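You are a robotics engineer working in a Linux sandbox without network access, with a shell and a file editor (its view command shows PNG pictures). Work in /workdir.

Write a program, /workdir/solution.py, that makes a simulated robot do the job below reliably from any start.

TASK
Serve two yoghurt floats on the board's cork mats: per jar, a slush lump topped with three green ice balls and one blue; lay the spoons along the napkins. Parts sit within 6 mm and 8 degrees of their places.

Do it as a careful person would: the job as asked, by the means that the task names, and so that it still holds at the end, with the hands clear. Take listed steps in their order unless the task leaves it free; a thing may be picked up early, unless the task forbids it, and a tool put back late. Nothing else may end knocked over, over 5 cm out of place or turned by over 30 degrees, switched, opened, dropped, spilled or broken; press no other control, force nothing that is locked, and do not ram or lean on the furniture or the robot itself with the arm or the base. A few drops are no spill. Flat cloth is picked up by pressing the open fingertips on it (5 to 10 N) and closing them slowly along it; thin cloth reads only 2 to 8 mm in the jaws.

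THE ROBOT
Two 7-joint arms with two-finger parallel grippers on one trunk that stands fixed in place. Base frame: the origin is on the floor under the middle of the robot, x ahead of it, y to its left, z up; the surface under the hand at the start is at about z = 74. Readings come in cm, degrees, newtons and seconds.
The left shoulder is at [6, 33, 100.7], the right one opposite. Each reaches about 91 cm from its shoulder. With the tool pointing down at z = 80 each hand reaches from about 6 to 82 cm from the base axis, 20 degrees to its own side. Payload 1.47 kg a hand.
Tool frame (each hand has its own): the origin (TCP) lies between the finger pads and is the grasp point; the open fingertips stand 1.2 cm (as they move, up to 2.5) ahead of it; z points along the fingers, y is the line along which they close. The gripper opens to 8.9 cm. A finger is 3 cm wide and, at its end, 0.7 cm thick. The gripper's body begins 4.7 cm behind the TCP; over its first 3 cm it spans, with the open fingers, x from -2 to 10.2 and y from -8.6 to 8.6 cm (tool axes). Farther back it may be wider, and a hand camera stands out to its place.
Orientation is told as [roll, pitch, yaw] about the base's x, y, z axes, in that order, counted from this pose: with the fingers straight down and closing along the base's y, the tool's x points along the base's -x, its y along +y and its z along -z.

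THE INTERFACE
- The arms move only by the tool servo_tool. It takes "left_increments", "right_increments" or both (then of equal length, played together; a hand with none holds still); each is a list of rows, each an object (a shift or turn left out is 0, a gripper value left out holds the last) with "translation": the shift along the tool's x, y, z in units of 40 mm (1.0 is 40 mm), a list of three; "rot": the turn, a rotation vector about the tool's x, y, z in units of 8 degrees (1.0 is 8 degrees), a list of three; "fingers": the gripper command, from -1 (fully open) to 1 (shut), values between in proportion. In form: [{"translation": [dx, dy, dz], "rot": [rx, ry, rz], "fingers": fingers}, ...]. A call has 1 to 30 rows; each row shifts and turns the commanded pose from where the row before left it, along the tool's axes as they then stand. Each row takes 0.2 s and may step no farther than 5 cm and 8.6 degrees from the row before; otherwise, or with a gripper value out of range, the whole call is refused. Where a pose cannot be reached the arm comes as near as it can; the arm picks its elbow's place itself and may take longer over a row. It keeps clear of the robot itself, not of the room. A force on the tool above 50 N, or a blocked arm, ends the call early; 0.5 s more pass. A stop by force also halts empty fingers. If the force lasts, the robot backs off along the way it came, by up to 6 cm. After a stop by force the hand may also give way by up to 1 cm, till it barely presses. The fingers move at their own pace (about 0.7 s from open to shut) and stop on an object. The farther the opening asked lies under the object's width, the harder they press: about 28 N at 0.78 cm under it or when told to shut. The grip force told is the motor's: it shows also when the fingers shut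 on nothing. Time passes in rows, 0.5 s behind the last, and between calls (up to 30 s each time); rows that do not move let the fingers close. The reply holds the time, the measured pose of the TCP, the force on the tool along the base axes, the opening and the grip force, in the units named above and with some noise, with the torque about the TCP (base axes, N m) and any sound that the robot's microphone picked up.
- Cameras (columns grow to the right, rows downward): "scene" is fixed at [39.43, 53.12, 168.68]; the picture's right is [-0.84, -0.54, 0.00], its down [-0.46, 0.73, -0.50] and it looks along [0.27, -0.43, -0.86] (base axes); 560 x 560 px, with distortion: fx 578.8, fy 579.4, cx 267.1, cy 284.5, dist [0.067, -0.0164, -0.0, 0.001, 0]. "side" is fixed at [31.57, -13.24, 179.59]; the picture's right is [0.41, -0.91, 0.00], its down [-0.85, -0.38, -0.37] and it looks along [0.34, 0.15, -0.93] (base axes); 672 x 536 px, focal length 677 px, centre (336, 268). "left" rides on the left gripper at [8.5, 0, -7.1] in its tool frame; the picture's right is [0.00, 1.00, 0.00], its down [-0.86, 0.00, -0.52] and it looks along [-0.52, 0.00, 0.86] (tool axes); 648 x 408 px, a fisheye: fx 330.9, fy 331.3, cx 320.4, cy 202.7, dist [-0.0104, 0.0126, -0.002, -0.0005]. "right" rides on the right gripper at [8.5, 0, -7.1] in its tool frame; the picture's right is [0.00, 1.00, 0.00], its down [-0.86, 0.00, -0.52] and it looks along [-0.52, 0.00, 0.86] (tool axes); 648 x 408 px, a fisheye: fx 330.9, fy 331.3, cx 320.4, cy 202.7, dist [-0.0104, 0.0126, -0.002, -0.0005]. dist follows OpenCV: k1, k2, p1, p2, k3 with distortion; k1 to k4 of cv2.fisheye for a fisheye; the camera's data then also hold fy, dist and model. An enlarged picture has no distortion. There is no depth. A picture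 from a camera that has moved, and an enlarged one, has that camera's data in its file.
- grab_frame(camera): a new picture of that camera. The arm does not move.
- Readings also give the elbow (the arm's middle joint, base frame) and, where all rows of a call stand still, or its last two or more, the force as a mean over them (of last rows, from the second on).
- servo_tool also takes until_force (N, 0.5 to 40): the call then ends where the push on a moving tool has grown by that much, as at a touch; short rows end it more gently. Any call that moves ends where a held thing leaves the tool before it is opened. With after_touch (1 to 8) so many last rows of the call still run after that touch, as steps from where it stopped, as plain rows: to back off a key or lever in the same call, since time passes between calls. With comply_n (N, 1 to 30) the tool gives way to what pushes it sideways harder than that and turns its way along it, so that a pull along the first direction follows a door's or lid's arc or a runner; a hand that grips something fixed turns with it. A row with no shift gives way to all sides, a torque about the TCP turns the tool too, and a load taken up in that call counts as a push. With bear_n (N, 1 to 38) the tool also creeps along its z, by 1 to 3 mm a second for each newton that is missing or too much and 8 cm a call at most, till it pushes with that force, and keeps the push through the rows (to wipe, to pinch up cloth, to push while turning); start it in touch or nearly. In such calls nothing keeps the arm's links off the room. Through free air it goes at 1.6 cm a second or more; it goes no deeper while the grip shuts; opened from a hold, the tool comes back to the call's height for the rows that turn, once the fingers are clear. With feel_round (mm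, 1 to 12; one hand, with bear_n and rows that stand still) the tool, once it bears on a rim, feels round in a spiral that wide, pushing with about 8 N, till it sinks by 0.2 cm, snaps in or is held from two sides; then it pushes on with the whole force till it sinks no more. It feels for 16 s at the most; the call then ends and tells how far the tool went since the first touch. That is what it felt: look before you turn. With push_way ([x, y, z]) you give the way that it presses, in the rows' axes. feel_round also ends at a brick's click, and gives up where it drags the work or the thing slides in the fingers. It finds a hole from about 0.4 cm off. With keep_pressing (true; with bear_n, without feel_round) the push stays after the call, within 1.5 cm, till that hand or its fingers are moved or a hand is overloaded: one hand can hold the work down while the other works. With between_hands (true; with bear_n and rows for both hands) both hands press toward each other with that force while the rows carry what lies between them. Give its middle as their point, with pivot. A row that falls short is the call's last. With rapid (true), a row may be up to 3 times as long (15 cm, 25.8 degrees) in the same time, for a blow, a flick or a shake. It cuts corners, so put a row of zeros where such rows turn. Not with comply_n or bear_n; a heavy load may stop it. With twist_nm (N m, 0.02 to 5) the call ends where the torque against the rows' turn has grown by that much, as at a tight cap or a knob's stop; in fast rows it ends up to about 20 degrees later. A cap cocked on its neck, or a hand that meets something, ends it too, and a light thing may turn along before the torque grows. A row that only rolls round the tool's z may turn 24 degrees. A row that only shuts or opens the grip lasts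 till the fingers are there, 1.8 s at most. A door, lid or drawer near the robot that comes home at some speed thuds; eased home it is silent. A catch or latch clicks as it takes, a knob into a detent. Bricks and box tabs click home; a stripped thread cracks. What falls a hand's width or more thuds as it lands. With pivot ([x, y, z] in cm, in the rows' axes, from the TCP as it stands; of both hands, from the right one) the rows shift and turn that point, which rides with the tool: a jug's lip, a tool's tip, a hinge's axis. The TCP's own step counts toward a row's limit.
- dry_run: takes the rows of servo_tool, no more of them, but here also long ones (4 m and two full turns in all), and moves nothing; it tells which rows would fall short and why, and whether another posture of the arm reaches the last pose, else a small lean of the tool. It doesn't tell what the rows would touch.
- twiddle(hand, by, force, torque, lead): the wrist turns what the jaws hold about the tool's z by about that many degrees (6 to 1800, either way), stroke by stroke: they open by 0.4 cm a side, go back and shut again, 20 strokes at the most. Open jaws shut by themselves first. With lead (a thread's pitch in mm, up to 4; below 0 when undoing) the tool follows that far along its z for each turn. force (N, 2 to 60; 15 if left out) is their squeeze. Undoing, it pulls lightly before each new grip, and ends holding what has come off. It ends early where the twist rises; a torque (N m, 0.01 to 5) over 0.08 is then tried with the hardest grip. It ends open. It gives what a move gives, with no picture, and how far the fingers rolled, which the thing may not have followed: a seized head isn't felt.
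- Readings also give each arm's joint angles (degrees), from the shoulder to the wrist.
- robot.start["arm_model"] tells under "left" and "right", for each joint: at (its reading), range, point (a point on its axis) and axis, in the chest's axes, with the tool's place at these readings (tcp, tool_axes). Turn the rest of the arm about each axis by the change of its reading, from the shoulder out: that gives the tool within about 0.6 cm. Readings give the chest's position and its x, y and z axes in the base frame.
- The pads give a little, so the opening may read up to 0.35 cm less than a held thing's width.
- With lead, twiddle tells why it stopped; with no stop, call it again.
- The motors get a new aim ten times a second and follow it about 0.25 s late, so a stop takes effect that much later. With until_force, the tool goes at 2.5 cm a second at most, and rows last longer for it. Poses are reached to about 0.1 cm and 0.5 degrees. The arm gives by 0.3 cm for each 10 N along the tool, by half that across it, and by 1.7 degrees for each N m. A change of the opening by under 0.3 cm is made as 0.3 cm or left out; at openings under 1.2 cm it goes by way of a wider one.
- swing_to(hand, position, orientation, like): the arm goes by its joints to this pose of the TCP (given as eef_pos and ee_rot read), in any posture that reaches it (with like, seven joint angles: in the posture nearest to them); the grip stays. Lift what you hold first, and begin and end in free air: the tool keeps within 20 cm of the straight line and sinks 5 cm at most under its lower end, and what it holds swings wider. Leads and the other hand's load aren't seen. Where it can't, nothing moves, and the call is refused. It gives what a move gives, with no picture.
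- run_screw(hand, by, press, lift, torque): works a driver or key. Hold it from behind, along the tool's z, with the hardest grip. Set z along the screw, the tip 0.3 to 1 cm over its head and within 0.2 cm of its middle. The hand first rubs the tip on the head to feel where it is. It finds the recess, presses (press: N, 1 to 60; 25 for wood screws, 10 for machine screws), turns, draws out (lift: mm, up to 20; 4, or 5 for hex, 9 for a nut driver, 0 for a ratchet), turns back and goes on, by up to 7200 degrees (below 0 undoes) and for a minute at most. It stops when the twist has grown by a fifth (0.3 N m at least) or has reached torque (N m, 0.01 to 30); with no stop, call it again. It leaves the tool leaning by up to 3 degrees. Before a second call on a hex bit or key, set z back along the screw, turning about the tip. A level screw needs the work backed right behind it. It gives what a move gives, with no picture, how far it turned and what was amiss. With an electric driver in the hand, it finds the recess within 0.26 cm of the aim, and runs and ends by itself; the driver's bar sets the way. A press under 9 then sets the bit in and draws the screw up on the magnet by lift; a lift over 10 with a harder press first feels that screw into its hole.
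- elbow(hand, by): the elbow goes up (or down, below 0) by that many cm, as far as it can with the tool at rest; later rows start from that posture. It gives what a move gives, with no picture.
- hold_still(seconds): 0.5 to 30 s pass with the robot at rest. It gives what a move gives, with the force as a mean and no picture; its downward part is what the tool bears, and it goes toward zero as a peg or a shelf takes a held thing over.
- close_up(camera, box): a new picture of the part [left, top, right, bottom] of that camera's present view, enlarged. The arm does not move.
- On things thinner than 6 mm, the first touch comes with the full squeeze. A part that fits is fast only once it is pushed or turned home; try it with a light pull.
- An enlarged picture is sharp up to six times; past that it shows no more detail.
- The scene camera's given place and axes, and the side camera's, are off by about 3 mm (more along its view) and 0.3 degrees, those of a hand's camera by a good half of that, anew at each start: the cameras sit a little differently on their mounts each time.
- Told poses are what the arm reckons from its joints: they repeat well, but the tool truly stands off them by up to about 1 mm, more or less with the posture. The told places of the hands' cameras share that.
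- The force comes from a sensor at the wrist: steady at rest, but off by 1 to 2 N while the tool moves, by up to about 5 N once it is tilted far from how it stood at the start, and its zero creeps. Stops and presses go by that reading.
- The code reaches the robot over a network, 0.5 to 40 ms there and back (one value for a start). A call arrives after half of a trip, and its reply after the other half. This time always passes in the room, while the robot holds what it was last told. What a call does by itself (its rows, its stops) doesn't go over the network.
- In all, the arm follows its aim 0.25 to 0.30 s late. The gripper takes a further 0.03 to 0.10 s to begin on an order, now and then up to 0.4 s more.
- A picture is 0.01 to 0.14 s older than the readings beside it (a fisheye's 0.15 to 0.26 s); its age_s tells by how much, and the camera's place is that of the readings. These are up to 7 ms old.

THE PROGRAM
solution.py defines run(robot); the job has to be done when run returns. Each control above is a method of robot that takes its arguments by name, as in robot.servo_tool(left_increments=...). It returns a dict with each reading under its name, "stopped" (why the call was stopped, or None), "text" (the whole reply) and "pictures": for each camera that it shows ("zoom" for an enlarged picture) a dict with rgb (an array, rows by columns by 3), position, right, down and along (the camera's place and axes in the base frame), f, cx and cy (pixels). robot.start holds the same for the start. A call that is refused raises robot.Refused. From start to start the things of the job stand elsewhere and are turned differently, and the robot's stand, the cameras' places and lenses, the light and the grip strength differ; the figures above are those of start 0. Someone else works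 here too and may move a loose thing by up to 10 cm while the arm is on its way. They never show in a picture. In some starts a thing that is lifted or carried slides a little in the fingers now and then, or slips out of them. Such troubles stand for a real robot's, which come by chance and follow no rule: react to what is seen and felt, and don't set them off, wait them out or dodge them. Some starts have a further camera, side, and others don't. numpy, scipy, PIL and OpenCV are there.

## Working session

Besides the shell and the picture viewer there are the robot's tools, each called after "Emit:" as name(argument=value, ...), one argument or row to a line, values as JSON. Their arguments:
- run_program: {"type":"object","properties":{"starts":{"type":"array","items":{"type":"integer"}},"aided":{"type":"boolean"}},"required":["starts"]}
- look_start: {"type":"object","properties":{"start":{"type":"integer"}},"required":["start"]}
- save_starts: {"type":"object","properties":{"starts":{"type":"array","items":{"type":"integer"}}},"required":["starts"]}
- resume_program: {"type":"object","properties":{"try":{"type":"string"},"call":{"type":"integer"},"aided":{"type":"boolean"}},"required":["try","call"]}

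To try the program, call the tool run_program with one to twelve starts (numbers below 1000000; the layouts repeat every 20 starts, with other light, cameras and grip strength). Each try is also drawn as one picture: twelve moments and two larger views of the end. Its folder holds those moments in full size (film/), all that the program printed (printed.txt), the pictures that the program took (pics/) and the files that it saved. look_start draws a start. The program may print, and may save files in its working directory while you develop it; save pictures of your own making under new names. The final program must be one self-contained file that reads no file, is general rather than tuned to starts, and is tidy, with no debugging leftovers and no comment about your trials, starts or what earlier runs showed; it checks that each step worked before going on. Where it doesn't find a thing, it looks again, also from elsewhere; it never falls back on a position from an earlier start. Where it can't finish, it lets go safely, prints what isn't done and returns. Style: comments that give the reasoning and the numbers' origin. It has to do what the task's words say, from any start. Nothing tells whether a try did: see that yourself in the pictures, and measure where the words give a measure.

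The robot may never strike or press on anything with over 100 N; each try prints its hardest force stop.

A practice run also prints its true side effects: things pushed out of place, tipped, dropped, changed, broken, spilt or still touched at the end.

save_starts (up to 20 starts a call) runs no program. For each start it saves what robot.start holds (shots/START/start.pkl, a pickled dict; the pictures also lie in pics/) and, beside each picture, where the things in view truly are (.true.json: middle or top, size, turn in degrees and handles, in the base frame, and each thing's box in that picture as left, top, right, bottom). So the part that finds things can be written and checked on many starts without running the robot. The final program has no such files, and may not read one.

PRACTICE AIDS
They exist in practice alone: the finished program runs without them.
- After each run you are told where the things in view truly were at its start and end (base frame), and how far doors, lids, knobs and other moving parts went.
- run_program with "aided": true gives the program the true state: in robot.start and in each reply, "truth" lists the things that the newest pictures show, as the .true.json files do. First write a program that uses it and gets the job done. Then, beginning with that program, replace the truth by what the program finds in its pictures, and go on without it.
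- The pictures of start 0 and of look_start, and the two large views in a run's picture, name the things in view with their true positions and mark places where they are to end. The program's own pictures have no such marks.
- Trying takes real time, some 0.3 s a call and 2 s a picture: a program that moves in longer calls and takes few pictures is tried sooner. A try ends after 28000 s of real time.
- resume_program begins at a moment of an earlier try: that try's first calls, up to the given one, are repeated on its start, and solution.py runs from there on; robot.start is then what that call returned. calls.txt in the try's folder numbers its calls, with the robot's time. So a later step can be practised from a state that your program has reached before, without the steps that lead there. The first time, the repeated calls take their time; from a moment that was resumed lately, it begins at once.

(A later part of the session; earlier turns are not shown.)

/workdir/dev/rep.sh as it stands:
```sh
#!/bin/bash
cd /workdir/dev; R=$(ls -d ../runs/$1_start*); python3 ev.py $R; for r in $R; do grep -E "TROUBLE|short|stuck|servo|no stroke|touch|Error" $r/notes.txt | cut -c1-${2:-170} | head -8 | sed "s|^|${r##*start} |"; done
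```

Emit:
run_program(
  starts=[106,148,169,190,274,295,316,337,358,379,400,421],
  aided=true,
)

```text
start 106: the program ran to its end; ended at 1079 s after 729 calls; force stops 0; side effects: none; picture: runs/037_start106/film.png
truly, at the start (base frame, cm): serving board middle [43.5, 2.9, 74.9], turned 10.0 degrees; glass jar middle [57.3, 42.0, 78.6], turned -148.0 degrees; slush lump middle [58.8, 28.7, 75.7], turned -54.0 degrees; float spoon middle [70.8, -23.1, 76.1], turned -81.0 degrees; green ice ball middle [66.9, -8.2, 75.2], turned -153.0 degrees; green ice ball middle [51.1, -11.8, 75.2], turned 31.0 degrees; green ice ball middle [33.7, -27.9, 75.2], turned -101.0 degrees; blue ice ball middle [48.9, -42.2, 75.2], turned 130.0 degrees; glass jar middle [75.9, 15.7, 78.6], turned 85.0 degrees; slush lump middle [63.5, 22.2, 75.7], turned -54.0 degrees; float spoon middle [71.7, -28.2, 76.1], turned -81.0 degrees; green ice ball middle [44.5, -21.5, 75.2], turned -67.0 degrees; green ice ball middle [51.4, -31.1, 75.7], turned -2.0 degrees; green ice ball middle [73.7, -14.5, 75.2], turned -89.0 degrees; blue ice ball middle [61.1, -46.7, 75.2], turned -144.0 degrees; ice ball mould middle [53.7, -28.8, 74.4], turned -86.0 degrees
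truly, at the end (base frame, cm): serving board middle [43.5, 2.9, 74.9], turned 10.0 degrees; glass jar middle [32.7, 1.1, 79.8], turned 152.0 degrees; slush lump middle [32.6, 1.1, 79.9], turned -123.0 degrees; float spoon middle [40.6, 2.5, 76.2], turned 11.0 degrees; green ice ball middle [31.7, -0.4, 82.4], turned -123.0 degrees; green ice ball middle [31.2, 2.1, 82.4], turned 30.0 degrees; green ice ball middle [33.7, 2.5, 82.4], turned -90.0 degrees; blue ice ball middle [49.6, 3.0, 82.4], turned 175.0 degrees; glass jar middle [48.3, 4.0, 79.8], turned 72.0 degrees; slush lump middle [48.2, 4.0, 79.9], turned -59.0 degrees; float spoon middle [56.3, 5.3, 76.2], turned 11.0 degrees; green ice ball middle [46.7, 5.2, 82.4], turned -40.0 degrees; green ice ball middle [47.2, 2.6, 82.4], turned 41.0 degrees; green ice ball middle [49.1, 5.3, 82.4], turned -67.0 degrees; blue ice ball middle [34.1, 0.0, 82.4], turned -84.0 degrees; ice ball mould middle [53.7, -28.8, 74.4], turned -86.0 degrees
Both floats are served.

start 148: the program ran to its end; ended at 989 s after 656 calls; force stops 0; side effects: none; picture: runs/037_start148/film.png
truly, at the start (base frame, cm): serving board middle [58.0, -5.0, 74.9], turned -90.0 degrees; glass jar middle [69.2, 38.9, 78.6], turned -95.0 degrees; slush lump middle [55.0, 31.1, 75.7], turned -117.0 degrees; float spoon middle [70.1, -30.6, 76.1], turned -86.0 degrees; green ice ball middle [72.7, -43.7, 75.2], turned 72.0 degrees; green ice ball middle [34.9, -34.6, 75.2], turned -172.0 degrees; green ice ball middle [37.7, -3.8, 75.2], turned 130.0 degrees; blue ice ball middle [77.3, -8.9, 75.2], turned 167.0 degrees; glass jar middle [72.9, 11.5, 78.6], turned 125.0 degrees; slush lump middle [51.4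, 23.9, 75.7], turned -117.0 degrees; float spoon middle [70.5, -35.7, 76.1], turned -86.0 degrees; green ice ball middle [45.3, -9.9, 75.2], turned -115.0 degrees; green ice ball middle [42.5, -34.1, 75.2], turned 149.0 degrees; green ice ball middle [43.9, -26.4, 75.2], turned 55.0 degrees; blue ice ball middle [73.2, -15.2, 75.2], turned 142.0 degrees; ice ball mould middle [55.5, -34.0, 74.4], turned -90.0 degrees
truly, at the end (base frame, cm): serving board middle [58.0, -5.0, 74.9], turned -90.0 degrees; glass jar middle [58.0, 6.1, 79.8], turned -126.0 degrees; slush lump middle [58.0, 6.1, 79.9], turned 177.0 degrees; float spoon middle [58.2, -1.9, 76.2], turned -90.0 degrees; green ice ball middle [59.3, -11.1, 82.4], turned 98.0 degrees; green ice ball middle [56.7, -8.5, 82.4], turned -150.0 degrees; green ice ball middle [59.4, 4.9, 82.4], turned 140.0 degrees; blue ice ball middle [56.9, -11.1, 82.4], turned -179.0 degrees; glass jar middle [58.0, -10.0, 79.8], turned 94.0 degrees; slush lump middle [58.0, -9.9, 79.9], turned -146.0 degrees; float spoon middle [58.1, -17.9, 76.2], turned -90.0 degrees; green ice ball middle [59.2, 7.4, 82.4], turned -102.0 degrees; green ice ball middle [56.8, 7.4, 82.4], turned -168.0 degrees; green ice ball middle [59.5, -8.5, 82.4], turned 70.0 degrees; blue ice ball middle [56.7, 5.0, 82.4], turned 156.0 degrees; ice ball mould middle [55.5, -34.0, 74.4], turned -90.0 degrees
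Both floats are served.

start 169: the program ran to its end; ended at 1397 s after 897 calls; force stops 0; side effects: none; picture: runs/037_start169/film.png
truly, at the start (base frame, cm): serving board middle [61.5, -1.6, 74.9], turned -97.0 degrees; glass jar middle [82.7, 17.2, 78.6], turned 86.0 degrees; slush lump middle [56.2, 30.4, 75.7], turned -125.0 degrees; float spoon middle [71.4, -26.4, 76.1], turned -87.0 degrees; green ice ball middle [39.4, -9.7, 75.2], turned -155.0 degrees; green ice ball middle [50.0, -44.8, 75.2], turned -50.0 degrees; green ice ball middle [31.0, -21.4, 75.2], turned 159.0 degrees; blue ice ball middle [49.7, 7.0, 75.2], turned -97.0 degrees; glass jar middle [84.1, 31.7, 78.6], turned 138.0 degrees; slush lump middle [51.7, 23.9, 75.7], turned -125.0 degrees; float spoon middle [71.6, -31.6, 76.1], turned -87.0 degrees; green ice ball middle [44.7, -18.5, 75.2], turned -91.0 degrees; green ice ball middle [76.0, -19.0, 75.2], turned 168.0 degrees; green ice ball middle [59.7, -43.2, 75.2], turned -35.0 degrees; blue ice ball middle [45.7, -34.8, 75.2], turned -89.0 degrees; ice ball mould middle [55.5, -29.0, 74.4], turned -90.0 degrees
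truly, at the end (base frame, cm): serving board middle [61.5, -1.5, 74.9], turned -97.0 degrees; glass jar middle [60.9, -6.5, 79.8], turned 68.0 degrees; slush lump middle [62.9, 9.5, 79.9], turned -176.0 degrees; float spoon middle [60.2, -14.4, 76.2], turned 84.0 degrees; green ice ball middle [64.0, 8.0, 82.4], turned -138.0 degrees; green ice ball middle [62.3, -5.2, 82.4], turned -12.0 degrees; green ice ball middle [64.2, 10.6, 82.4], turned -160.0 degrees; blue ice ball middle [61.5, 8.3, 82.4], turned -97.0 degrees; glass jar middle [62.7, 9.3, 79.8], turned 109.0 degrees; slush lump middle [60.9, -6.5, 79.9], turned -93.0 degrees; float spoon middle [62.1, 1.4, 76.2], turned -97.0 degrees; green ice ball middle [61.7, 11.0, 82.4], turned -37.0 degrees; green ice ball middle [59.7, -4.9, 82.4], turned 178.0 degrees; green ice ball middle [61.9, -7.9, 82.4], turned 3.0 degrees; blue ice ball middle [59.5, -7.6, 82.4], turned -60.0 degrees; ice ball mould middle [55.5, -29.0, 74.4], turned -90.0 degrees
Looking again: the spoon slipped out of the fingers.
Both floats are served.

start 190: the program ran to its end; ended at 926 s after 605 calls; force stops 0; side effects: none; picture: runs/037_start190/film.png
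truly, at the start (base frame, cm): serving board middle [45.7, 7.6, 74.9], turned 162.0 degrees; glass jar middle [64.9, 31.0, 78.6], turned -108.0 degrees; slush lump middle [48.6, 40.3, 75.7], turned -89.0 degrees; float spoon middle [71.0, -20.9, 76.1], turned -108.0 degrees; green ice ball middle [77.7, -9.9, 75.2], turned -34.0 degrees; green ice ball middle [58.8, -7.6, 75.2], turned -159.0 degrees; green ice ball middle [50.6, -39.2, 75.2], turned 55.0 degrees; blue ice ball middle [69.2, -2.5, 75.2], turned 178.0 degrees; glass jar middle [72.3, 15.6, 78.6], turned 160.0 degrees; slush lump middle [48.7, 32.3, 75.7], turned -89.0 degrees; float spoon middle [69.4, -25.8, 76.1], turned -108.0 degrees; green ice ball middle [49.1, -7.8, 75.2], turned 8.0 degrees; green ice ball middle [72.5, -7.8, 75.2], turned -36.0 degrees; green ice ball middle [78.0, -32.6, 75.2], turned 129.0 degrees; blue ice ball middle [70.5, -14.0, 75.2], turned 167.0 degrees; ice ball mould middle [55.5, -24.0, 74.4], turned -90.0 degrees
truly, at the end (base frame, cm): serving board middle [45.7, 7.5, 74.9], turned 162.0 degrees; glass jar middle [56.2, 4.2, 79.8], turned -137.0 degrees; slush lump middle [56.3, 4.3, 79.9], turned -163.0 degrees; float spoon middle [48.5, 6.5, 76.2], turned 162.0 degrees; green ice ball middle [42.7, 9.9, 82.4], turned 4.0 degrees; green ice ball middle [57.9, 5.0, 82.4], turned -124.0 degrees; green ice ball middle [54.6, 3.3, 82.4], turned 96.0 degrees; blue ice ball middle [40.2, 10.7, 82.4], turned -168.0 degrees; glass jar middle [40.9, 9.1, 79.8], turned 144.0 degrees; slush lump middle [40.7, 9.0, 79.9], turned -121.0 degrees; float spoon middle [33.3, 11.5, 76.2], turned 163.0 degrees; green ice ball middle [57.0, 2.7, 82.4], turned 25.0 degrees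; green ice ball middle [41.7, 7.6, 82.4], turned -7.0 degrees; green ice ball middle [39.2, 8.2, 82.4], turned -174.0 degrees; blue ice ball middle [55.3, 5.6, 82.4], turned -177.0 degrees; slush dish middle [48.7, 36.3, 74.4], turned -89.0 degrees
Both floats are served.

start 274: the program ran to its end; ended at 961 s after 648 calls; force stops 0; side effects: none; picture: runs/037_start274/film.png
truly, at the start (base frame, cm): serving board middle [56.5, 8.9, 74.9], turned 0.0 degrees; glass jar middle [72.3, 36.0, 78.6], turned -90.0 degrees; slush lump middle [58.6, 30.6, 75.7], turned -82.0 degrees; float spoon middle [77.5, -26.5, 76.1], turned -77.0 degrees; green ice ball middle [63.7, -9.4, 75.2], turned -178.0 degrees; green ice ball middle [37.0, -38.3, 75.2], turned 30.0 degrees; green ice ball middle [76.3, -20.1, 75.2], turned 32.0 degrees; blue ice ball middle [38.2, -32.8, 75.2], turned 59.0 degrees; glass jar middle [78.6, 23.4, 78.6], turned 50.0 degrees; slush lump middle [59.8, 22.7, 75.7], turned -82.0 degrees; float spoon middle [78.7, -31.5, 76.1], turned -77.0 degrees; green ice ball middle [80.2, -8.7, 75.2], turned -130.0 degrees; green ice ball middle [69.8, -42.5, 75.2], turned -46.0 degrees; green ice ball middle [52.6, -40.0, 75.2], turned -51.0 degrees; blue ice ball middle [78.8, -3.7, 75.2], turned 67.0 degrees; ice ball mould middle [60.5, -29.0, 74.4], turned -90.0 degrees
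truly, at the end (base frame, cm): serving board middle [56.5, 8.9, 74.9], turned 0.0 degrees; glass jar middle [45.4, 8.8, 79.8], turned -121.0 degrees; slush lump middle [61.4, 9.1, 79.9], turned -108.0 degrees; float spoon middle [53.5, 9.1, 76.2], turned 0.0 degrees; green ice ball middle [46.5, 10.2, 82.4], turned -147.0 degrees; green ice ball middle [60.1, 10.3, 82.4], turned 90.0 degrees; green ice ball middle [62.7, 10.4, 82.4], turned 26.0 degrees; blue ice ball middle [46.6, 7.6, 82.4], turned 73.0 degrees; glass jar middle [61.5, 8.9, 79.8], turned 20.0 degrees; slush lump middle [45.5, 8.9, 79.9], turned -107.0 degrees; float spoon middle [69.4, 9.1, 76.2], turned 0.0 degrees; green ice ball middle [60.1, 7.6, 82.4], turned -100.0 degrees; green ice ball middle [44.2, 10.1, 82.4], turned 12.0 degrees; green ice ball middle [44.2, 7.7, 82.4], turned -19.0 degrees; blue ice ball middle [62.6, 7.9, 82.4], turned 83.0 degrees; ice ball mould middle [60.5, -29.0, 74.4], turned -90.0 degrees
Both floats are served.

start 295: the program ran to its end; ended at 1016 s after 654 calls; force stops 0; side effects: none; picture: runs/037_start295/film.png
truly, at the start (base frame, cm): serving board middle [49.3, 8.9, 74.9], turned 0.0 degrees; glass jar middle [75.4, 11.9, 78.6], turned -124.0 degrees; slush lump middle [49.7, 34.0, 75.7], turned -92.0 degrees; float spoon middle [74.4, -25.3, 76.1], turned -84.0 degrees; green ice ball middle [43.9, -34.7, 75.2], turned -177.0 degrees; green ice ball middle [61.6, -3.0, 75.2], turned -167.0 degrees; green ice ball middle [57.3, -15.8, 75.2], turned -176.0 degrees; blue ice ball middle [39.8, -18.6, 75.2], turned -88.0 degrees; glass jar middle [76.6, -11.9, 78.6], turned 58.0 degrees; slush lump middle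 [49.5, 26.0, 75.7], turned -92.0 degrees; float spoon middle [75.0, -30.4, 76.1], turned -84.0 degrees; green ice ball middle [50.3, -9.2, 75.2], turned -11.0 degrees; green ice ball middle [62.8, -12.8, 75.2], turned -153.0 degrees; green ice ball middle [47.6, -41.5, 75.2], turned -50.0 degrees; blue ice ball middle [67.5, -13.1, 75.2], turned 12.0 degrees; ice ball mould middle [55.5, -29.0, 74.4], turned -90.0 degrees
truly, at the end (base frame, cm): serving board middle [49.3, 8.9, 74.9], turned 0.0 degrees; glass jar middle [38.4, 9.0, 79.8], turned -139.0 degrees; slush lump middle [54.4, 9.1, 79.9], turned -123.0 degrees; float spoon middle [46.3, 9.1, 76.2], turned -1.0 degrees; green ice ball middle [37.0, 7.7, 82.4], turned -110.0 degrees; green ice ball middle [37.0, 10.4, 82.4], turned -137.0 degrees; green ice ball middle [53.0, 7.9, 82.4], turned -125.0 degrees; blue ice ball middle [55.5, 7.8, 82.4], turned -57.0 degrees; glass jar middle [54.3, 9.0, 79.8], turned 88.0 degrees; slush lump middle [38.3, 8.9, 79.9], turned -67.0 degrees; float spoon middle [62.3, 9.0, 76.2], turned 0.0 degrees; green ice ball middle [39.5, 10.5, 82.4], turned 3.0 degrees; green ice ball middle [55.6, 10.4, 82.4], turned -131.0 degrees; green ice ball middle [52.9, 10.3, 82.4], turned 10.0 degrees; blue ice ball middle [39.4, 7.9, 82.4], turned 42.0 degrees; slush dish middle [49.6, 30.0, 74.4], turned -92.0 degrees
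Both floats are served.

start 316: the program ran to its end; ended at 1212 s after 765 calls; force stops 0; side effects: none; picture: runs/037_start316/film.png
truly, at the start (base frame, cm): serving board middle [68.3, 15.8, 74.9], turned 99.0 degrees; glass jar middle [44.8, 20.2, 78.6], turned 125.0 degrees; slush lump middle [56.4, 50.4, 75.7], turned -101.0 degrees; float spoon middle [75.3, -12.2, 76.1], turned -99.0 degrees; green ice ball middle [81.6, 7.4, 75.2], turned 65.0 degrees; green ice ball middle [41.7, -17.7, 75.2], turned 72.0 degrees; green ice ball middle [84.3, -6.8, 75.2], turned -112.0 degrees; blue ice ball middle [49.8, 1.8, 75.2], turned -23.0 degrees; glass jar middle [76.1, 42.6, 78.6], turned 10.0 degrees; slush lump middle [55.0, 42.5, 75.7], turned -101.0 degrees; float spoon middle [74.5, -17.4, 76.1], turned -99.0 degrees; green ice ball middle [51.6, -17.8, 75.2], turned 46.0 degrees; green ice ball middle [51.5, -24.5, 75.2], turned -35.0 degrees; green ice ball middle [69.9, -28.0, 75.2], turned -143.0 degrees; blue ice ball middle [78.1, -4.5, 75.2], turned 21.0 degrees; slush dish middle [55.7, 46.5, 74.4], turned -101.0 degrees
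truly, at the end (base frame, cm): serving board middle [68.3, 15.8, 74.9], turned 99.0 degrees; glass jar middle [70.1, 4.9, 79.8], turned 110.0 degrees; slush lump middle [69.9, 5.0, 79.9], turned -175.0 degrees; float spoon middle [65.9, 28.6, 76.2], turned 100.0 degrees; green ice ball middle [68.9, 19.6, 82.4], turned 121.0 degrees; green ice ball middle [68.9, 3.4, 82.4], turned 94.0 degrees; green ice ball middle [66.0, 21.8, 82.4], turned -82.0 degrees; blue ice ball middle [71.2, 6.2, 82.4], turned -8.0 degrees; glass jar middle [67.4, 20.7, 79.8], turned -1.0 degrees; slush lump middle [67.4, 20.8, 79.9], turned -128.0 degrees; float spoon middle [68.6, 12.8, 76.2], turned 100.0 degrees; green ice ball middle [68.6, 5.9, 82.4], turned 25.0 degrees; green ice ball middle [71.7, 3.8, 82.4], turned -20.0 degrees; green ice ball middle [66.4, 19.3, 82.4], turned -88.0 degrees; blue ice ball middle [68.4, 22.1, 82.4], turned 36.0 degrees; slush dish middle [55.7, 46.5, 74.4], turned -101.0 degrees
Looking again: the jar is not where it was.
Both floats are served.

start 337: the program ran to its end; ended at 720 s after 499 calls; force stops 0; side effects: none; picture: runs/037_start337/film.png
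truly, at the start (base frame, cm): serving board middle [64.3, -7.0, 74.9], turned 5.0 degrees; glass jar middle [83.3, 30.5, 78.6], turned 162.0 degrees; slush lump middle [47.5, 26.6, 75.7], turned -51.0 degrees; float spoon middle [71.2, -31.0, 76.1], turned -110.0 degrees; green ice ball middle [77.1, -43.6, 75.2], turned -101.0 degrees; green ice ball middle [62.1, -45.6, 75.2], turned -14.0 degrees; green ice ball middle [53.1, -35.2, 75.7], turned -86.0 degrees; blue ice ball middle [78.9, -22.0, 75.2], turned -140.0 degrees; glass jar middle [76.1, 11.4, 78.6], turned 36.0 degrees; slush lump middle [52.6, 20.4, 75.7], turned -51.0 degrees; float spoon middle [69.4, -35.9, 76.1], turned -110.0 degrees; green ice ball middle [39.4, -35.2, 75.2], turned 41.0 degrees; green ice ball middle [66.8, -20.7, 75.2], turned -18.0 degrees; green ice ball middle [35.9, -45.2, 75.2], turned 19.0 degrees; blue ice ball middle [33.9, -27.9, 75.2], turned 107.0 degrees; slush dish middle [50.0, 23.5, 74.4], turned -51.0 degrees
truly, at the end (base frame, cm): serving board middle [61.3, -16.8, 74.9], turned 18.0 degrees; glass jar middle [66.0, -15.1, 79.8], turned 117.0 degrees; slush lump middle [59.1, -16.7, 77.0], turned -95.0 degrees; float spoon middle [71.2, -31.0, 76.1], turned -110.0 degrees; green ice ball middle [77.1, -43.6, 75.2], turned -101.0 degrees; green ice ball middle [62.1, -45.6, 75.2], turned -14.0 degrees; green ice ball middle [54.3, -38.1, 75.7], turned -80.0 degrees; blue ice ball middle [78.9, -22.0, 75.2], turned -140.0 degrees; glass jar middle [50.8, -20.1, 79.8], turned -3.0 degrees; slush lump middle [50.7, -19.9, 79.9], turned -95.0 degrees; float spoon middle [69.4, -35.9, 76.1], turned -110.0 degrees; green ice ball middle [39.4, -35.2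, 75.2], turned 41.0 degrees; green ice ball middle [67.9, -26.6, 75.2], turned -23.0 degrees; green ice ball middle [35.9, -45.2, 75.2], turned 19.0 degrees; blue ice ball middle [33.9, -27.9, 75.2], turned 107.0 degrees; ice ball mould middle [56.6, -35.8, 74.4], turned -85.0 degrees
Looking again: the jar slipped out of the fingers.
Looking again: the lump is not in the fingers.
Looking again: the lump is not where it was.
Looking again: the lump is not where it was.
Looking again: the lump is not where it was.
Looking again: the lump is not where it was.
Looking again: the lump is not where it was.
Looking again: the lump is not where it was.
Not done: lump in jar 2, green ball in jar 1, green ball in jar 1, green ball in jar 1, blue ball in jar 1, green ball in jar 2, green ball in jar 2, green ball in jar 2, blue ball in jar 2, spoon 1, spoon 2

start 358: the program ran to its end; ended at 955 s after 609 calls; force stops 0; side effects: none; picture: runs/037_start358/film.png
truly, at the start (base frame, cm): serving board middle [57.0, 5.5, 74.9], turned -87.0 degrees; glass jar middle [71.5, 3.5, 78.6], turned -80.0 degrees; slush lump middle [41.4, 31.4, 75.7], turned -100.0 degrees; float spoon middle [71.3, -19.8, 76.1], turned -88.0 degrees; green ice ball middle [43.4, -2.7, 75.2], turned -40.0 degrees; green ice ball middle [72.1, -32.9, 75.2], turned -99.0 degrees; green ice ball middle [66.6, -34.8, 75.2], turned -61.0 degrees; blue ice ball middle [32.8, -21.2, 75.2], turned 44.0 degrees; glass jar middle [62.9, 34.2, 78.6], turned -17.0 degrees; slush lump middle [40.0, 23.5, 75.7], turned -100.0 degrees; float spoon middle [71.5, -25.0, 76.1], turned -88.0 degrees; green ice ball middle [47.5, -38.8, 75.2], turned -39.0 degrees; green ice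 ball middle [72.9, -4.7, 75.2], turned -137.0 degrees; green ice ball middle [68.0, -6.1, 75.2], turned -91.0 degrees; blue ice ball middle [34.4, -9.1, 75.2], turned 145.0 degrees; slush dish middle [40.7, 27.4, 74.4], turned -100.0 degrees
truly, at the end (base frame, cm): serving board middle [57.0, 5.5, 74.9], turned -87.0 degrees; glass jar middle [57.2, 0.7, 79.8], turned -81.0 degrees; slush lump middle [57.2, 0.8, 79.9], turned -131.0 degrees; float spoon middle [57.8, -7.4, 76.2], turned -86.0 degrees; green ice ball middle [57.7, 18.0, 82.4], turned -14.0 degrees; green ice ball middle [58.0, 15.3, 82.4], turned -59.0 degrees; green ice ball middle [55.1, 18.0, 82.4], turned 11.0 degrees; blue ice ball middle [55.2, 15.4, 82.4], turned 89.0 degrees; glass jar middle [56.5, 16.5, 79.8], turned -33.0 degrees; slush lump middle [56.4, 16.6, 79.9], turned -72.0 degrees; float spoon middle [56.9, 8.6, 76.2], turned -87.0 degrees; green ice ball middle [58.4, 2.0, 82.4], turned 8.0 degrees; green ice ball middle [55.9, 2.1, 82.4], turned -149.0 degrees; green ice ball middle [58.6, -0.4, 82.4], turned -66.0 degrees; blue ice ball middle [56.1, -0.6, 82.4], turned 174.0 degrees; slush dish middle [40.7, 27.4, 74.4], turned -100.0 degrees
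Both floats are served.

start 379: the program ran to its end; ended at 1458 s after 968 calls; force stops 0; side effects: none; picture: runs/037_start379/film.png
truly, at the start (base frame, cm): serving board middle [41.1, -2.3, 74.9], turned -169.0 degrees; glass jar middle [66.2, 17.9, 78.6], turned -3.0 degrees; slush lump middle [57.1, 36.9, 75.7], turned -80.0 degrees; float spoon middle [71.1, -29.7, 76.1], turned -99.0 degrees; green ice ball middle [34.7, -35.7, 75.2], turned 11.0 degrees; green ice ball middle [76.1, -41.5, 75.2], turned 136.0 degrees; green ice ball middle [67.5, -10.8, 75.2], turned -176.0 degrees; blue ice ball middle [36.7, -22.7, 75.2], turned -46.0 degrees; glass jar middle [71.3, -2.8, 78.6], turned 92.0 degrees; slush lump middle [58.4, 29.0, 75.7], turned -80.0 degrees; float spoon middle [70.3, -34.8, 76.1], turned -99.0 degrees; green ice ball middle [60.0, -43.7, 75.2], turned 134.0 degrees; green ice ball middle [38.2, -16.7, 75.2], turned -1.0 degrees; green ice ball middle [66.4, -42.4, 75.2], turned 51.0 degrees; blue ice ball middle [45.9, -34.8, 75.2], turned 29.0 degrees; ice ball mould middle [55.5, -29.0, 74.4], turned -90.0 degrees
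truly, at the end (base frame, cm): serving board middle [41.1, -2.3, 74.9], turned -169.0 degrees; glass jar middle [51.8, -0.2, 79.8], turned -18.0 degrees; slush lump middle [36.2, -3.3, 79.9], turned -133.0 degrees; float spoon middle [28.4, -4.8, 76.2], turned -172.0 degrees; green ice ball middle [37.2, -1.8, 82.4], turned 30.0 degrees; green ice ball middle [35.2, -4.7, 82.4], turned -139.0 degrees; green ice ball middle [53.0, 1.3, 82.4], turned -160.0 degrees; blue ice ball middle [50.3, 0.9, 82.4], turned -14.0 degrees; glass jar middle [36.2, -3.2, 79.8], turned 144.0 degrees; slush lump middle [51.8, -0.2, 79.9], turned 148.0 degrees; float spoon middle [44.1, -2.0, 76.2], turned -169.0 degrees; green ice ball middle [50.8, -1.6, 82.4], turned 176.0 degrees; green ice ball middle [53.4, -1.3, 82.4], turned 1.0 degrees; green ice ball middle [37.7, -4.4, 82.4], turned 123.0 degrees; blue ice ball middle [34.8, -2.2, 82.4], turned 74.0 degrees; slush dish middle [57.7, 33.0, 74.4], turned -80.0 degrees
Looking again: the jar slipped out of the fingers.
Looking again: the lump slipped out of the fingers.
Looking again: the lump slipped out of the fingers.
Looking again: the lump is not in the fingers.
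Looking again: the lump is not where it was.
Both floats are served.

start 400: the program ran to its end; ended at 957 s after 608 calls; force stops 0; side effects: none; picture: runs/037_start400/film.png
truly, at the start (base frame, cm): serving board middle [72.7, 3.4, 74.9], turned 95.0 degrees; glass jar middle [70.4, 43.0, 78.6], turned -114.0 degrees; slush lump middle [56.8, 40.8, 75.7], turned -79.0 degrees; float spoon middle [76.9, -18.6, 76.1], turned -97.0 degrees; green ice ball middle [54.2, 3.0, 75.2], turned 37.0 degrees; green ice ball middle [52.5, -37.7, 75.2], turned 174.0 degrees; green ice ball middle [57.3, -3.5, 75.2], turned 18.0 degrees; blue ice ball middle [52.1, -6.5, 75.2], turned -139.0 degrees; glass jar middle [55.7, 18.6, 78.6], turned -150.0 degrees; slush lump middle [58.3, 33.0, 75.7], turned -79.0 degrees; float spoon middle [76.2, -23.8, 76.1], turned -97.0 degrees; green ice ball middle [59.5, 7.4, 75.2], turned 148.0 degrees; green ice ball middle [59.8, -10.2, 75.2], turned 175.0 degrees; green ice ball middle [66.6, -39.6, 75.2], turned -160.0 degrees; blue ice ball middle [40.4, -5.1, 75.2], turned -157.0 degrees; slush dish middle [57.6, 36.9, 74.4], turned -79.0 degrees
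truly, at the end (base frame, cm): serving board middle [72.7, 3.4, 74.9], turned 95.0 degrees; glass jar middle [72.4, 8.3, 79.8], turned -144.0 degrees; slush lump middle [73.7, -7.6, 79.9], turned -84.0 degrees; float spoon middle [71.3, 16.4, 76.2], turned 96.0 degrees; green ice ball middle [71.1, 6.9, 82.4], turned 53.0 degrees; green ice ball middle [72.3, -6.3, 82.4], turned -173.0 degrees; green ice ball middle [72.7, -9.0, 82.4], turned -3.0 degrees; blue ice ball middle [74.9, -6.2, 82.4], turned -153.0 degrees; glass jar middle [73.8, -7.5, 79.8], turned -179.0 degrees; slush lump middle [72.3, 8.4, 79.9], turned -91.0 degrees; float spoon middle [72.9, 0.4, 76.2], turned 96.0 degrees; green ice ball middle [70.8, 9.4, 82.4], turned 152.0 degrees; green ice ball middle [73.7, 7.0, 82.4], turned -152.0 degrees; green ice ball middle [75.2, -8.8, 82.4], turned -150.0 degrees; blue ice ball middle [73.4, 9.6, 82.4], turned -127.0 degrees; slush dish middle [57.6, 36.9, 74.4], turned -79.0 degrees
Both floats are served.

start 421: the program ran to its end; ended at 1118 s after 742 calls; force stops 0; side effects: none; picture: runs/037_start421/film.png
truly, at the start (base frame, cm): serving board middle [55.6, 6.2, 74.9], turned -85.0 degrees; glass jar middle [70.2, 34.4, 78.6], turned 3.0 degrees; slush lump middle [52.7, 38.7, 75.7], turned -94.0 degrees; float spoon middle [80.7, -15.7, 76.1], turned -92.0 degrees; green ice ball middle [64.8, -33.3, 75.2], turned -31.0 degrees; green ice ball middle [71.1, -4.5, 75.2], turned -13.0 degrees; green ice ball middle [67.4, -25.3, 75.2], turned 138.0 degrees; blue ice ball middle [42.5, -10.8, 75.2], turned 172.0 degrees; glass jar middle [72.3, 20.5, 78.6], turned 60.0 degrees; slush lump middle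 [52.1, 30.7, 75.7], turned -94.0 degrees; float spoon middle [80.5, -20.9, 76.1], turned -92.0 degrees; green ice ball middle [70.4, 4.5, 75.2], turned -37.0 degrees; green ice ball middle [69.7, -11.7, 75.2], turned 26.0 degrees; green ice ball middle [70.1, -16.8, 75.2], turned -82.0 degrees; blue ice ball middle [77.5, -35.0, 75.2], turned -4.0 degrees; ice ball mould middle [55.5, -24.0, 74.4], turned -90.0 degrees
truly, at the end (base frame, cm): serving board middle [55.6, 6.2, 74.9], turned -85.0 degrees; glass jar middle [54.6, 17.0, 79.8], turned -13.0 degrees; slush lump middle [54.4, 17.1, 79.9], turned -142.0 degrees; float spoon middle [57.1, -6.9, 76.2], turned -85.0 degrees; green ice ball middle [55.6, 18.3, 82.4], turned 15.0 degrees; green ice ball middle [54.7, 2.5, 82.4], turned -14.0 degrees; green ice ball middle [56.0, 15.9, 82.4], turned -170.0 degrees; blue ice ball middle [53.6, 15.9, 82.4], turned -173.0 degrees; glass jar middle [56.1, 1.1, 79.8], turned 46.0 degrees; slush lump middle [56.1, 1.2, 79.9], turned -127.0 degrees; float spoon middle [55.4, 9.2, 76.2], turned -85.0 degrees; green ice ball middle [53.2, 18.2, 82.4], turned -22.0 degrees; green ice ball middle [57.4, 2.6, 82.4], turned -4.0 degrees; green ice ball middle [57.6, 0.1, 82.4], turned -74.0 degrees; blue ice ball middle [55.2, -0.2, 82.4], turned 27.0 degrees; slush dish middle [52.4, 34.7, 74.4], turned -94.0 degrees
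Both floats are served.
```

```bash
cd /workdir && dev/rep.sh 037; cat dev/ev.py
```

```text
037_start106 j0.11 j0.26 l0.13 l0.32 g0.13 g0.10 g0.04 b0.02 g0.54 g0.34 g0.34 b0.33 s0.08/1 s0.05/1
037_start148 j0.10 j0.00 l0.10 l0.10 g0.18 g0.22 g0.18 b0.24 g0.39 g0.15 g0.29 b0.17 s0.14/0 s0.10/0
037_start169 j0.18 j0.04 l0.10 l0.04 g0.12 g0.11 g0.23 b0.06 g0.20 g0.09 g0.24 b0.08 s0.15/0 s0.19/-179
037_start190 j0.11 j0.07 l0.24 l0.25 g0.15 g0.03 g0.23 b0.09 g0.10 g0.21 g0.22 b0.12 s0.03/0 s0.08/1
037_start274 j0.14 j0.00 l0.00 l0.22 g0.08 g0.24 g0.08 b0.15 g0.25 g0.28 g0.19 b0.26 s0.10/0 s0.14/0
037_start295 j0.14 j0.10 l0.00 l0.22 g0.29 g0.38 g0.08 b0.26 g0.25 g0.29 g0.24 b0.13 s0.10/-1 s0.00/0
037_start316 j0.09 j0.12 l0.14 l0.13 g0.17 g0.06 g0.30 b0.21 g0.11 g0.13 g0.12 b0.14 s0.07/1 s0.27/1
037_start337 j0.11 j0.16 l0.33 l--- g--- g--- g--- b--- g--- g--- g--- b--- s--- s---
037_start358 j0.08 j0.20 l0.12 l0.30 g0.26 g0.29 g0.36 b0.21 g0.21 g0.26 g0.44 b0.18 s0.11/0 s0.08/1
037_start379 j0.10 j0.05 l0.10 l0.05 g0.15 g0.14 g0.15 b0.21 g0.19 g0.03 g0.05 b0.10 s0.18/0 s0.09/-3
037_start400 j0.15 j0.16 l0.06 l0.04 g0.19 g0.15 g0.25 b0.13 g0.16 g0.17 g0.29 b0.11 s0.04/1 s0.18/1
037_start421 j0.16 j0.14 l0.25 l0.07 g0.24 g0.15 g0.14 b0.10 g0.26 g0.24 g0.17 b0.29 s0.04/0 s0.31/0
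169    servo: stopped in row 5 (right hand): the held thing left the tool; the commanded pose is now the measured one [] 1175.7
169 TROUBLE the spoon slipped out of the fingers
295 [22 t194] no stroke False -0.6 [ 0.  -0.3  0. ]
295 [23 t213] no stroke False -0.6 [ 0.3 -0.3  0.1]
316 TROUBLE the jar is not where it was
337 TROUBLE the jar slipped out of the fingers
337 TROUBLE the lump is not in the fingers
337    servo: None ['heard: thud'] 309.6
337 TROUBLE the lump is not where it was
337 TROUBLE the lump is not where it was
337 TROUBLE the lump is not where it was
337 TROUBLE the lump is not where it was
337 TROUBLE the lump is not where it was
379    servo: stopped in row 6 (right hand): the held thing left the tool; the commanded pose is now the measured one [] 119.1
379 TROUBLE the jar slipped out of the fingers
379    servo: stopped in row 4 (left hand): the held thing left the tool; the commanded pose is now the measured one [] 256.5
379 TROUBLE the lump slipped out of the fingers
379    servo: stopped in row 5 (right hand): the held thing left the tool; the commanded pose is now the measured one [] 331.1
379 TROUBLE the lump slipped out of the fingers
379 TROUBLE the lump is not in the fingers
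379 TROUBLE the lump is not where it was
"""ev.py RUN... : final errors from the last truth in log.json"""
from d2 import *
def errors(T):
    b=[np.r_[t['centre'][:2],75.7,t['yaw']] for t in T if t['name']=='serving board'][-1]
    return b
if __name__=='__main__':
  for run in sys.argv[1:]:
    log=json.load(open(run+'/log.json'));out=[]
    b=[truths(l,'board')[0] for l in log if truths(l,'board')][-1];b[2]=75.7
    fin=json.load(open(run+'/final.json')) if os.path.exists(run+'/final.json') else None
    for sl in S.recipe():
        g=S.to_room(b,np.array(sl.offset)+(sl.jar.offset if sl.jar else 0))
        for l in log[::-1]:
            c=[t for t in truths(l,sl.kind) if S.apart(t,g)<1.5]
            if c: t=min(c,key=lambda t:S.apart(t,g));out.append(f"{sl.kind[0]}{np.linalg.norm(t[:3]-g):.2f}"+(f"/{S.wrap(t[3]-b[3]):.0f}" if sl.kind=='spoon' else ''));break
        else: out.append(sl.kind[0]+'---')
    print(run.split('/')[-1],*out)
```

```bash
cd /workdir && cut -c1-220 runs/037_start337/notes.txt | head -120
```

```text
[0 t0] clear 8.9 8.9 
[8 t30] survey [64.34 -6.89 75.69  5.46] [2, 2, 6, 2, 2]
[8 t30] plan jar 1 left [76.08 11.43 78.6   0.  ] 8.0 345.0 8.0 -1.11
[9 t43] board [-0.13 -0.14 -0.   -0.05] 0.99 0.39
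[11 t61] took [75.99 11.34 78.6   0.  ] [ 0.04 -0.    1.06] 7.71 23.1
TROUBLE the jar slipped out of the fingers
[11 t67] clear 7.04 8.9 
[19 t100] survey [ 61.33 -16.63  75.71  17.85] [2, 2, 6, 2, 2]
[19 t100] plan jar 1 right [53.93 -7.64 78.6   0.  ] 0.0 30.0 0.0 -0.0
   swing left [ 32.  48. 100.   0.   0.   0.] [-133.4, 67.3, 130.8, 138.2, -44.2, 96.6, 15.7]
[20 t115] board [-0.06  0.   -0.   -0.03] 0.99 0.38
[22 t133] took [53.89 -7.71 78.6   0.  ] [-0.02  0.    1.15] 7.87 23.1
[23 t138] board [ 0.03 -0.03  0.    0.07] 0.78 0.27
[23 t143] down True [ 0.08 -0.02 -0.01  0.1   0.    0.3 ]
[23 t143] release [ 50.89 -20.01  80.95  15.1    0.     0.3 ] 7.87 22.9 [-0.1  0.  -2.8]
[24 t151] board [ 0.03 -0.02  0.    0.07] 1.0 0.18
[24 t151] check jar 1 [  0.01  -0.01  -0.01 -17.81]
[24 t151] plan jar 2 left [83.23 30.45 78.6   0.  ] 16.0 0.0 16.0 -3.2
   swing right [ 32. -48. 100.   0.   0.   0.] [-0.9, -39.3, -23.4, 142.7, -14.9, 74.4, -15.4]
[25 t163] board [-0.03 -0.13  0.01 -0.03] 1.0 0.72
[27 t181] took [83.25 30.53 78.6   0.  ] [-0.01 -0.    1.37] 7.84 23.2
[28 t190] board [ 0.06 -0.07  0.02 -0.  ] 0.98 0.45
[28 t195] down True [-0.02  0.05  0.01  0.1  -0.4  -0.1 ]
[28 t195] release [ 65.72 -14.92  81.15 -44.9   15.6   -0.1 ] 7.84 22.5 [ 0.7  0.4 -2.4]
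[29 t203] board [ 0.04 -0.05  0.01  0.03] 1.0 0.6
[29 t203] check jar 2 [ -0.03   0.06  -0.03 -17.82]
[29 t203] plan lump in jar 1 left [52.45 20.33 75.75  0.05] 8.0 345.0 8.0 -0.45
   swing left [ 32.  48. 100.   0.   0.   0.] [-144.5, 57.2, 134.1, 139.7, -37.0, 88.1, 7.7]
[31 t228] took [52.46 20.34 75.75  0.02] [-0.04 -0.    2.29] 4.77 5.7
[32 t236] inhand [-0.04 -0.    2.29] 0.2 0.86
[32 t236] rim [-0.13 -0.06] 0.7 1.0
[32 t244] aim [-0.02  0.    4.99] [0. 0.] []
[32 t244] release [ 50.46 -19.85  87.06 -45.1    8.2   -0.1 ] 4.77 5.4 [-0.1  0.5 -0.7]
[33 t250] rim [0.07 0.03] 0.7 1.0
[33 t250] stock [0.61 0.32] off 0.69 []
[33 t266] stroke [-49.84   0.     0.  ] [-0.6 -0.3  0. ] -0.13 0.4 1.6 [0.8 0.4 2.5]
[34 t271] rim [ 0.06 -0.13] 0.73 1.0
[34 t271] stock [-0.12  0.2 ] off 0.24 []
[34 t271] plan lump in jar 2 right [47.42 26.52 75.3   0.05] 8.0 45.0 8.0 -1.19
[36 t294] took [47.44 26.69 75.3   0.03] [-0.04  0.    2.35] 4.77 5.3
[37 t303] inhand [-0.04  0.    2.35] None 0.15
TROUBLE the lump is not in the fingers
[37 t303] clear 8.83 4.77 
   servo: None ['heard: thud'] 309.6
[46 t337] survey [ 61.31 -16.64  75.71  17.88] [2, 1, 6, 2, 2]
[47 t349] board [-0.   -0.02  0.   -0.05] 0.96 0.21
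[47 t349] check jar 1 [ -0.04   0.    -0.01 -17.82]
[48 t353] rim [0.02 0.02] 1.0 1.0
[48 t353] stock [-0.03  0.22] off 0.22 []
[49 t358] board [-0.03 -0.03  0.    0.07] 0.89 0.53
[49 t358] check jar 2 [ -0.03   0.07  -0.02 -17.89]
   swing right [ 32. -48. 100.   0.   0.   0.] [-143.8, 57.9, 133.6, 139.6, -37.6, 88.4, 7.9]
[50 t373] rim [0.04 0.02] 1.0 1.0
[50 t373] stock off []
[50 t373] plan lump in jar 2 right [ 58.7  -16.78  77.     0.02] 0.0 15.0 0.0 -0.0
TROUBLE the lump is not where it was
[52 t382] clear 8.83 6.56 
[60 t412] survey [ 61.31 -16.64  75.72  17.98] [2, 1, 6, 2, 2]
[61 t425] board [-0.    0.    0.   -0.17] 0.97 0.21
[61 t425] check jar 1 [ -0.04  -0.    -0.02 -17.82]
[62 t429] rim [-0.02  0.02] 1.0 1.0
[62 t429] stock [-0.02  0.17] off 0.17 []
[63 t434] board [-0.04 -0.03  0.    0.1 ] 0.9 0.54
[63 t434] check jar 2 [ -0.03   0.07  -0.02 -17.92]
[64 t438] rim [0.02 0.06] 0.85 1.0
[64 t438] stock off []
[64 t438] plan lump in jar 2 right [ 59.12 -16.58  77.    -0.02] 0.0 15.0 0.0 -0.03
TROUBLE the lump is not where it was
[66 t447] clear 8.83 6.56 
[74 t480] survey [ 61.3  -16.64  75.71  17.95] [2, 1, 6, 2, 2]
[75 t492] board [-0.   -0.02  0.   -0.16] 0.97 0.21
[75 t492] check jar 1 [ -0.04  -0.01  -0.02 -17.79]
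[76 t496] rim [0.01 0.04] 1.0 1.0
[76 t496] stock [-0.01  0.17] off 0.17 []
[77 t501] board [-0.02  0.01  0.    0.1 ] 0.9 0.53
[77 t501] check jar 2 [ -0.02   0.07  -0.02 -17.89]
[78 t505] rim [0.   0.03] 0.95 1.0
[78 t505] stock off []
[78 t505] plan lump in jar 2 right [ 59.12 -16.61  77.    -0.02] 0.0 15.0 0.0 -0.03
TROUBLE the lump is not where it was
[80 t513] clear 8.83 6.56 
[88 t546] survey [ 61.3  -16.63  75.71  17.92] [2, 1, 6, 2, 2]
[89 t558] board [-0.01 -0.04  0.   -0.1 ] 0.97 0.21
[89 t558] check jar 1 [ -0.03   0.01  -0.02 -17.82]
[90 t562] rim [-0.01  0.03] 0.97 1.0
[90 t562] stock [-0.    0.17] off 0.17 []
[91 t567] board [-0.01  0.01  0.    0.09] 0.9 0.54
[91 t567] check jar 2 [ -0.03   0.07  -0.02 -17.91]
[92 t571] rim [-0.01  0.03] 0.97 1.0
[92 t571] stock off []
[92 t571] plan lump in jar 2 right [ 59.14 -16.59  77.    -0.02] 0.0 15.0 0.0 -0.05
TROUBLE the lump is not where it was
[94 t580] clear 8.83 6.56 
[102 t612] survey [ 61.3  -16.63  75.72  17.94] [2, 1, 6, 2, 2]
[103 t624] board [ 0.01 -0.01  0.   -0.13] 0.99 0.2
[103 t624] check jar 1 [ -0.04  -0.    -0.02 -17.81]
[104 t628] rim [-0.02  0.03] 1.0 1.0
[104 t628] stock [-0.    0.18] off 0.18 []
[105 t633] board [-0.06 -0.01 -0.    0.1 ] 0.89 0.53
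[105 t633] check jar 2 [ -0.02   0.07  -0.01 -17.91]
[106 t637] rim [-0.04  0.03] 0.93 1.0
[106 t637] stock off []
[106 t637] plan lump in jar 2 right [ 59.1  -16.58  77.    -0.02] 0.0 15.0 0.0 -0.06
TROUBLE the lump is not where it was
[108 t645] clear 8.83 6.56 
[116 t676] survey [ 61.31 -16.65  75.71  17.93] [2, 1, 6, 2, 2]
[117 t688] board [-0.01 -0.01  0.   -0.12] 0.99 0.2
[117 t688] check jar 1 [ -0.04  -0.    -0.01 -17.81]
[118 t692] rim [-0.01  0.04] 0.98 1.0
[118 t692] stock [0.01 0.16] off 0.16 []
[119 t697] board [-0.05  0.01  0.    0.1 ] 0.9 0.53
[119 t697] check jar 2 [ -0.03   0.07  -0.02 -17.91]
[120 t701] rim [-0.03  0.05] 0.95 1.0
[120 t701] stock off []
[120 t701] plan lump in jar 2 right [ 58.68 -16.8   77.     0.01] 0.0 15.0 0.0 -0.0
TROUBLE the lump is not where it was
[122 t709] clear 8.83 6.56 
```

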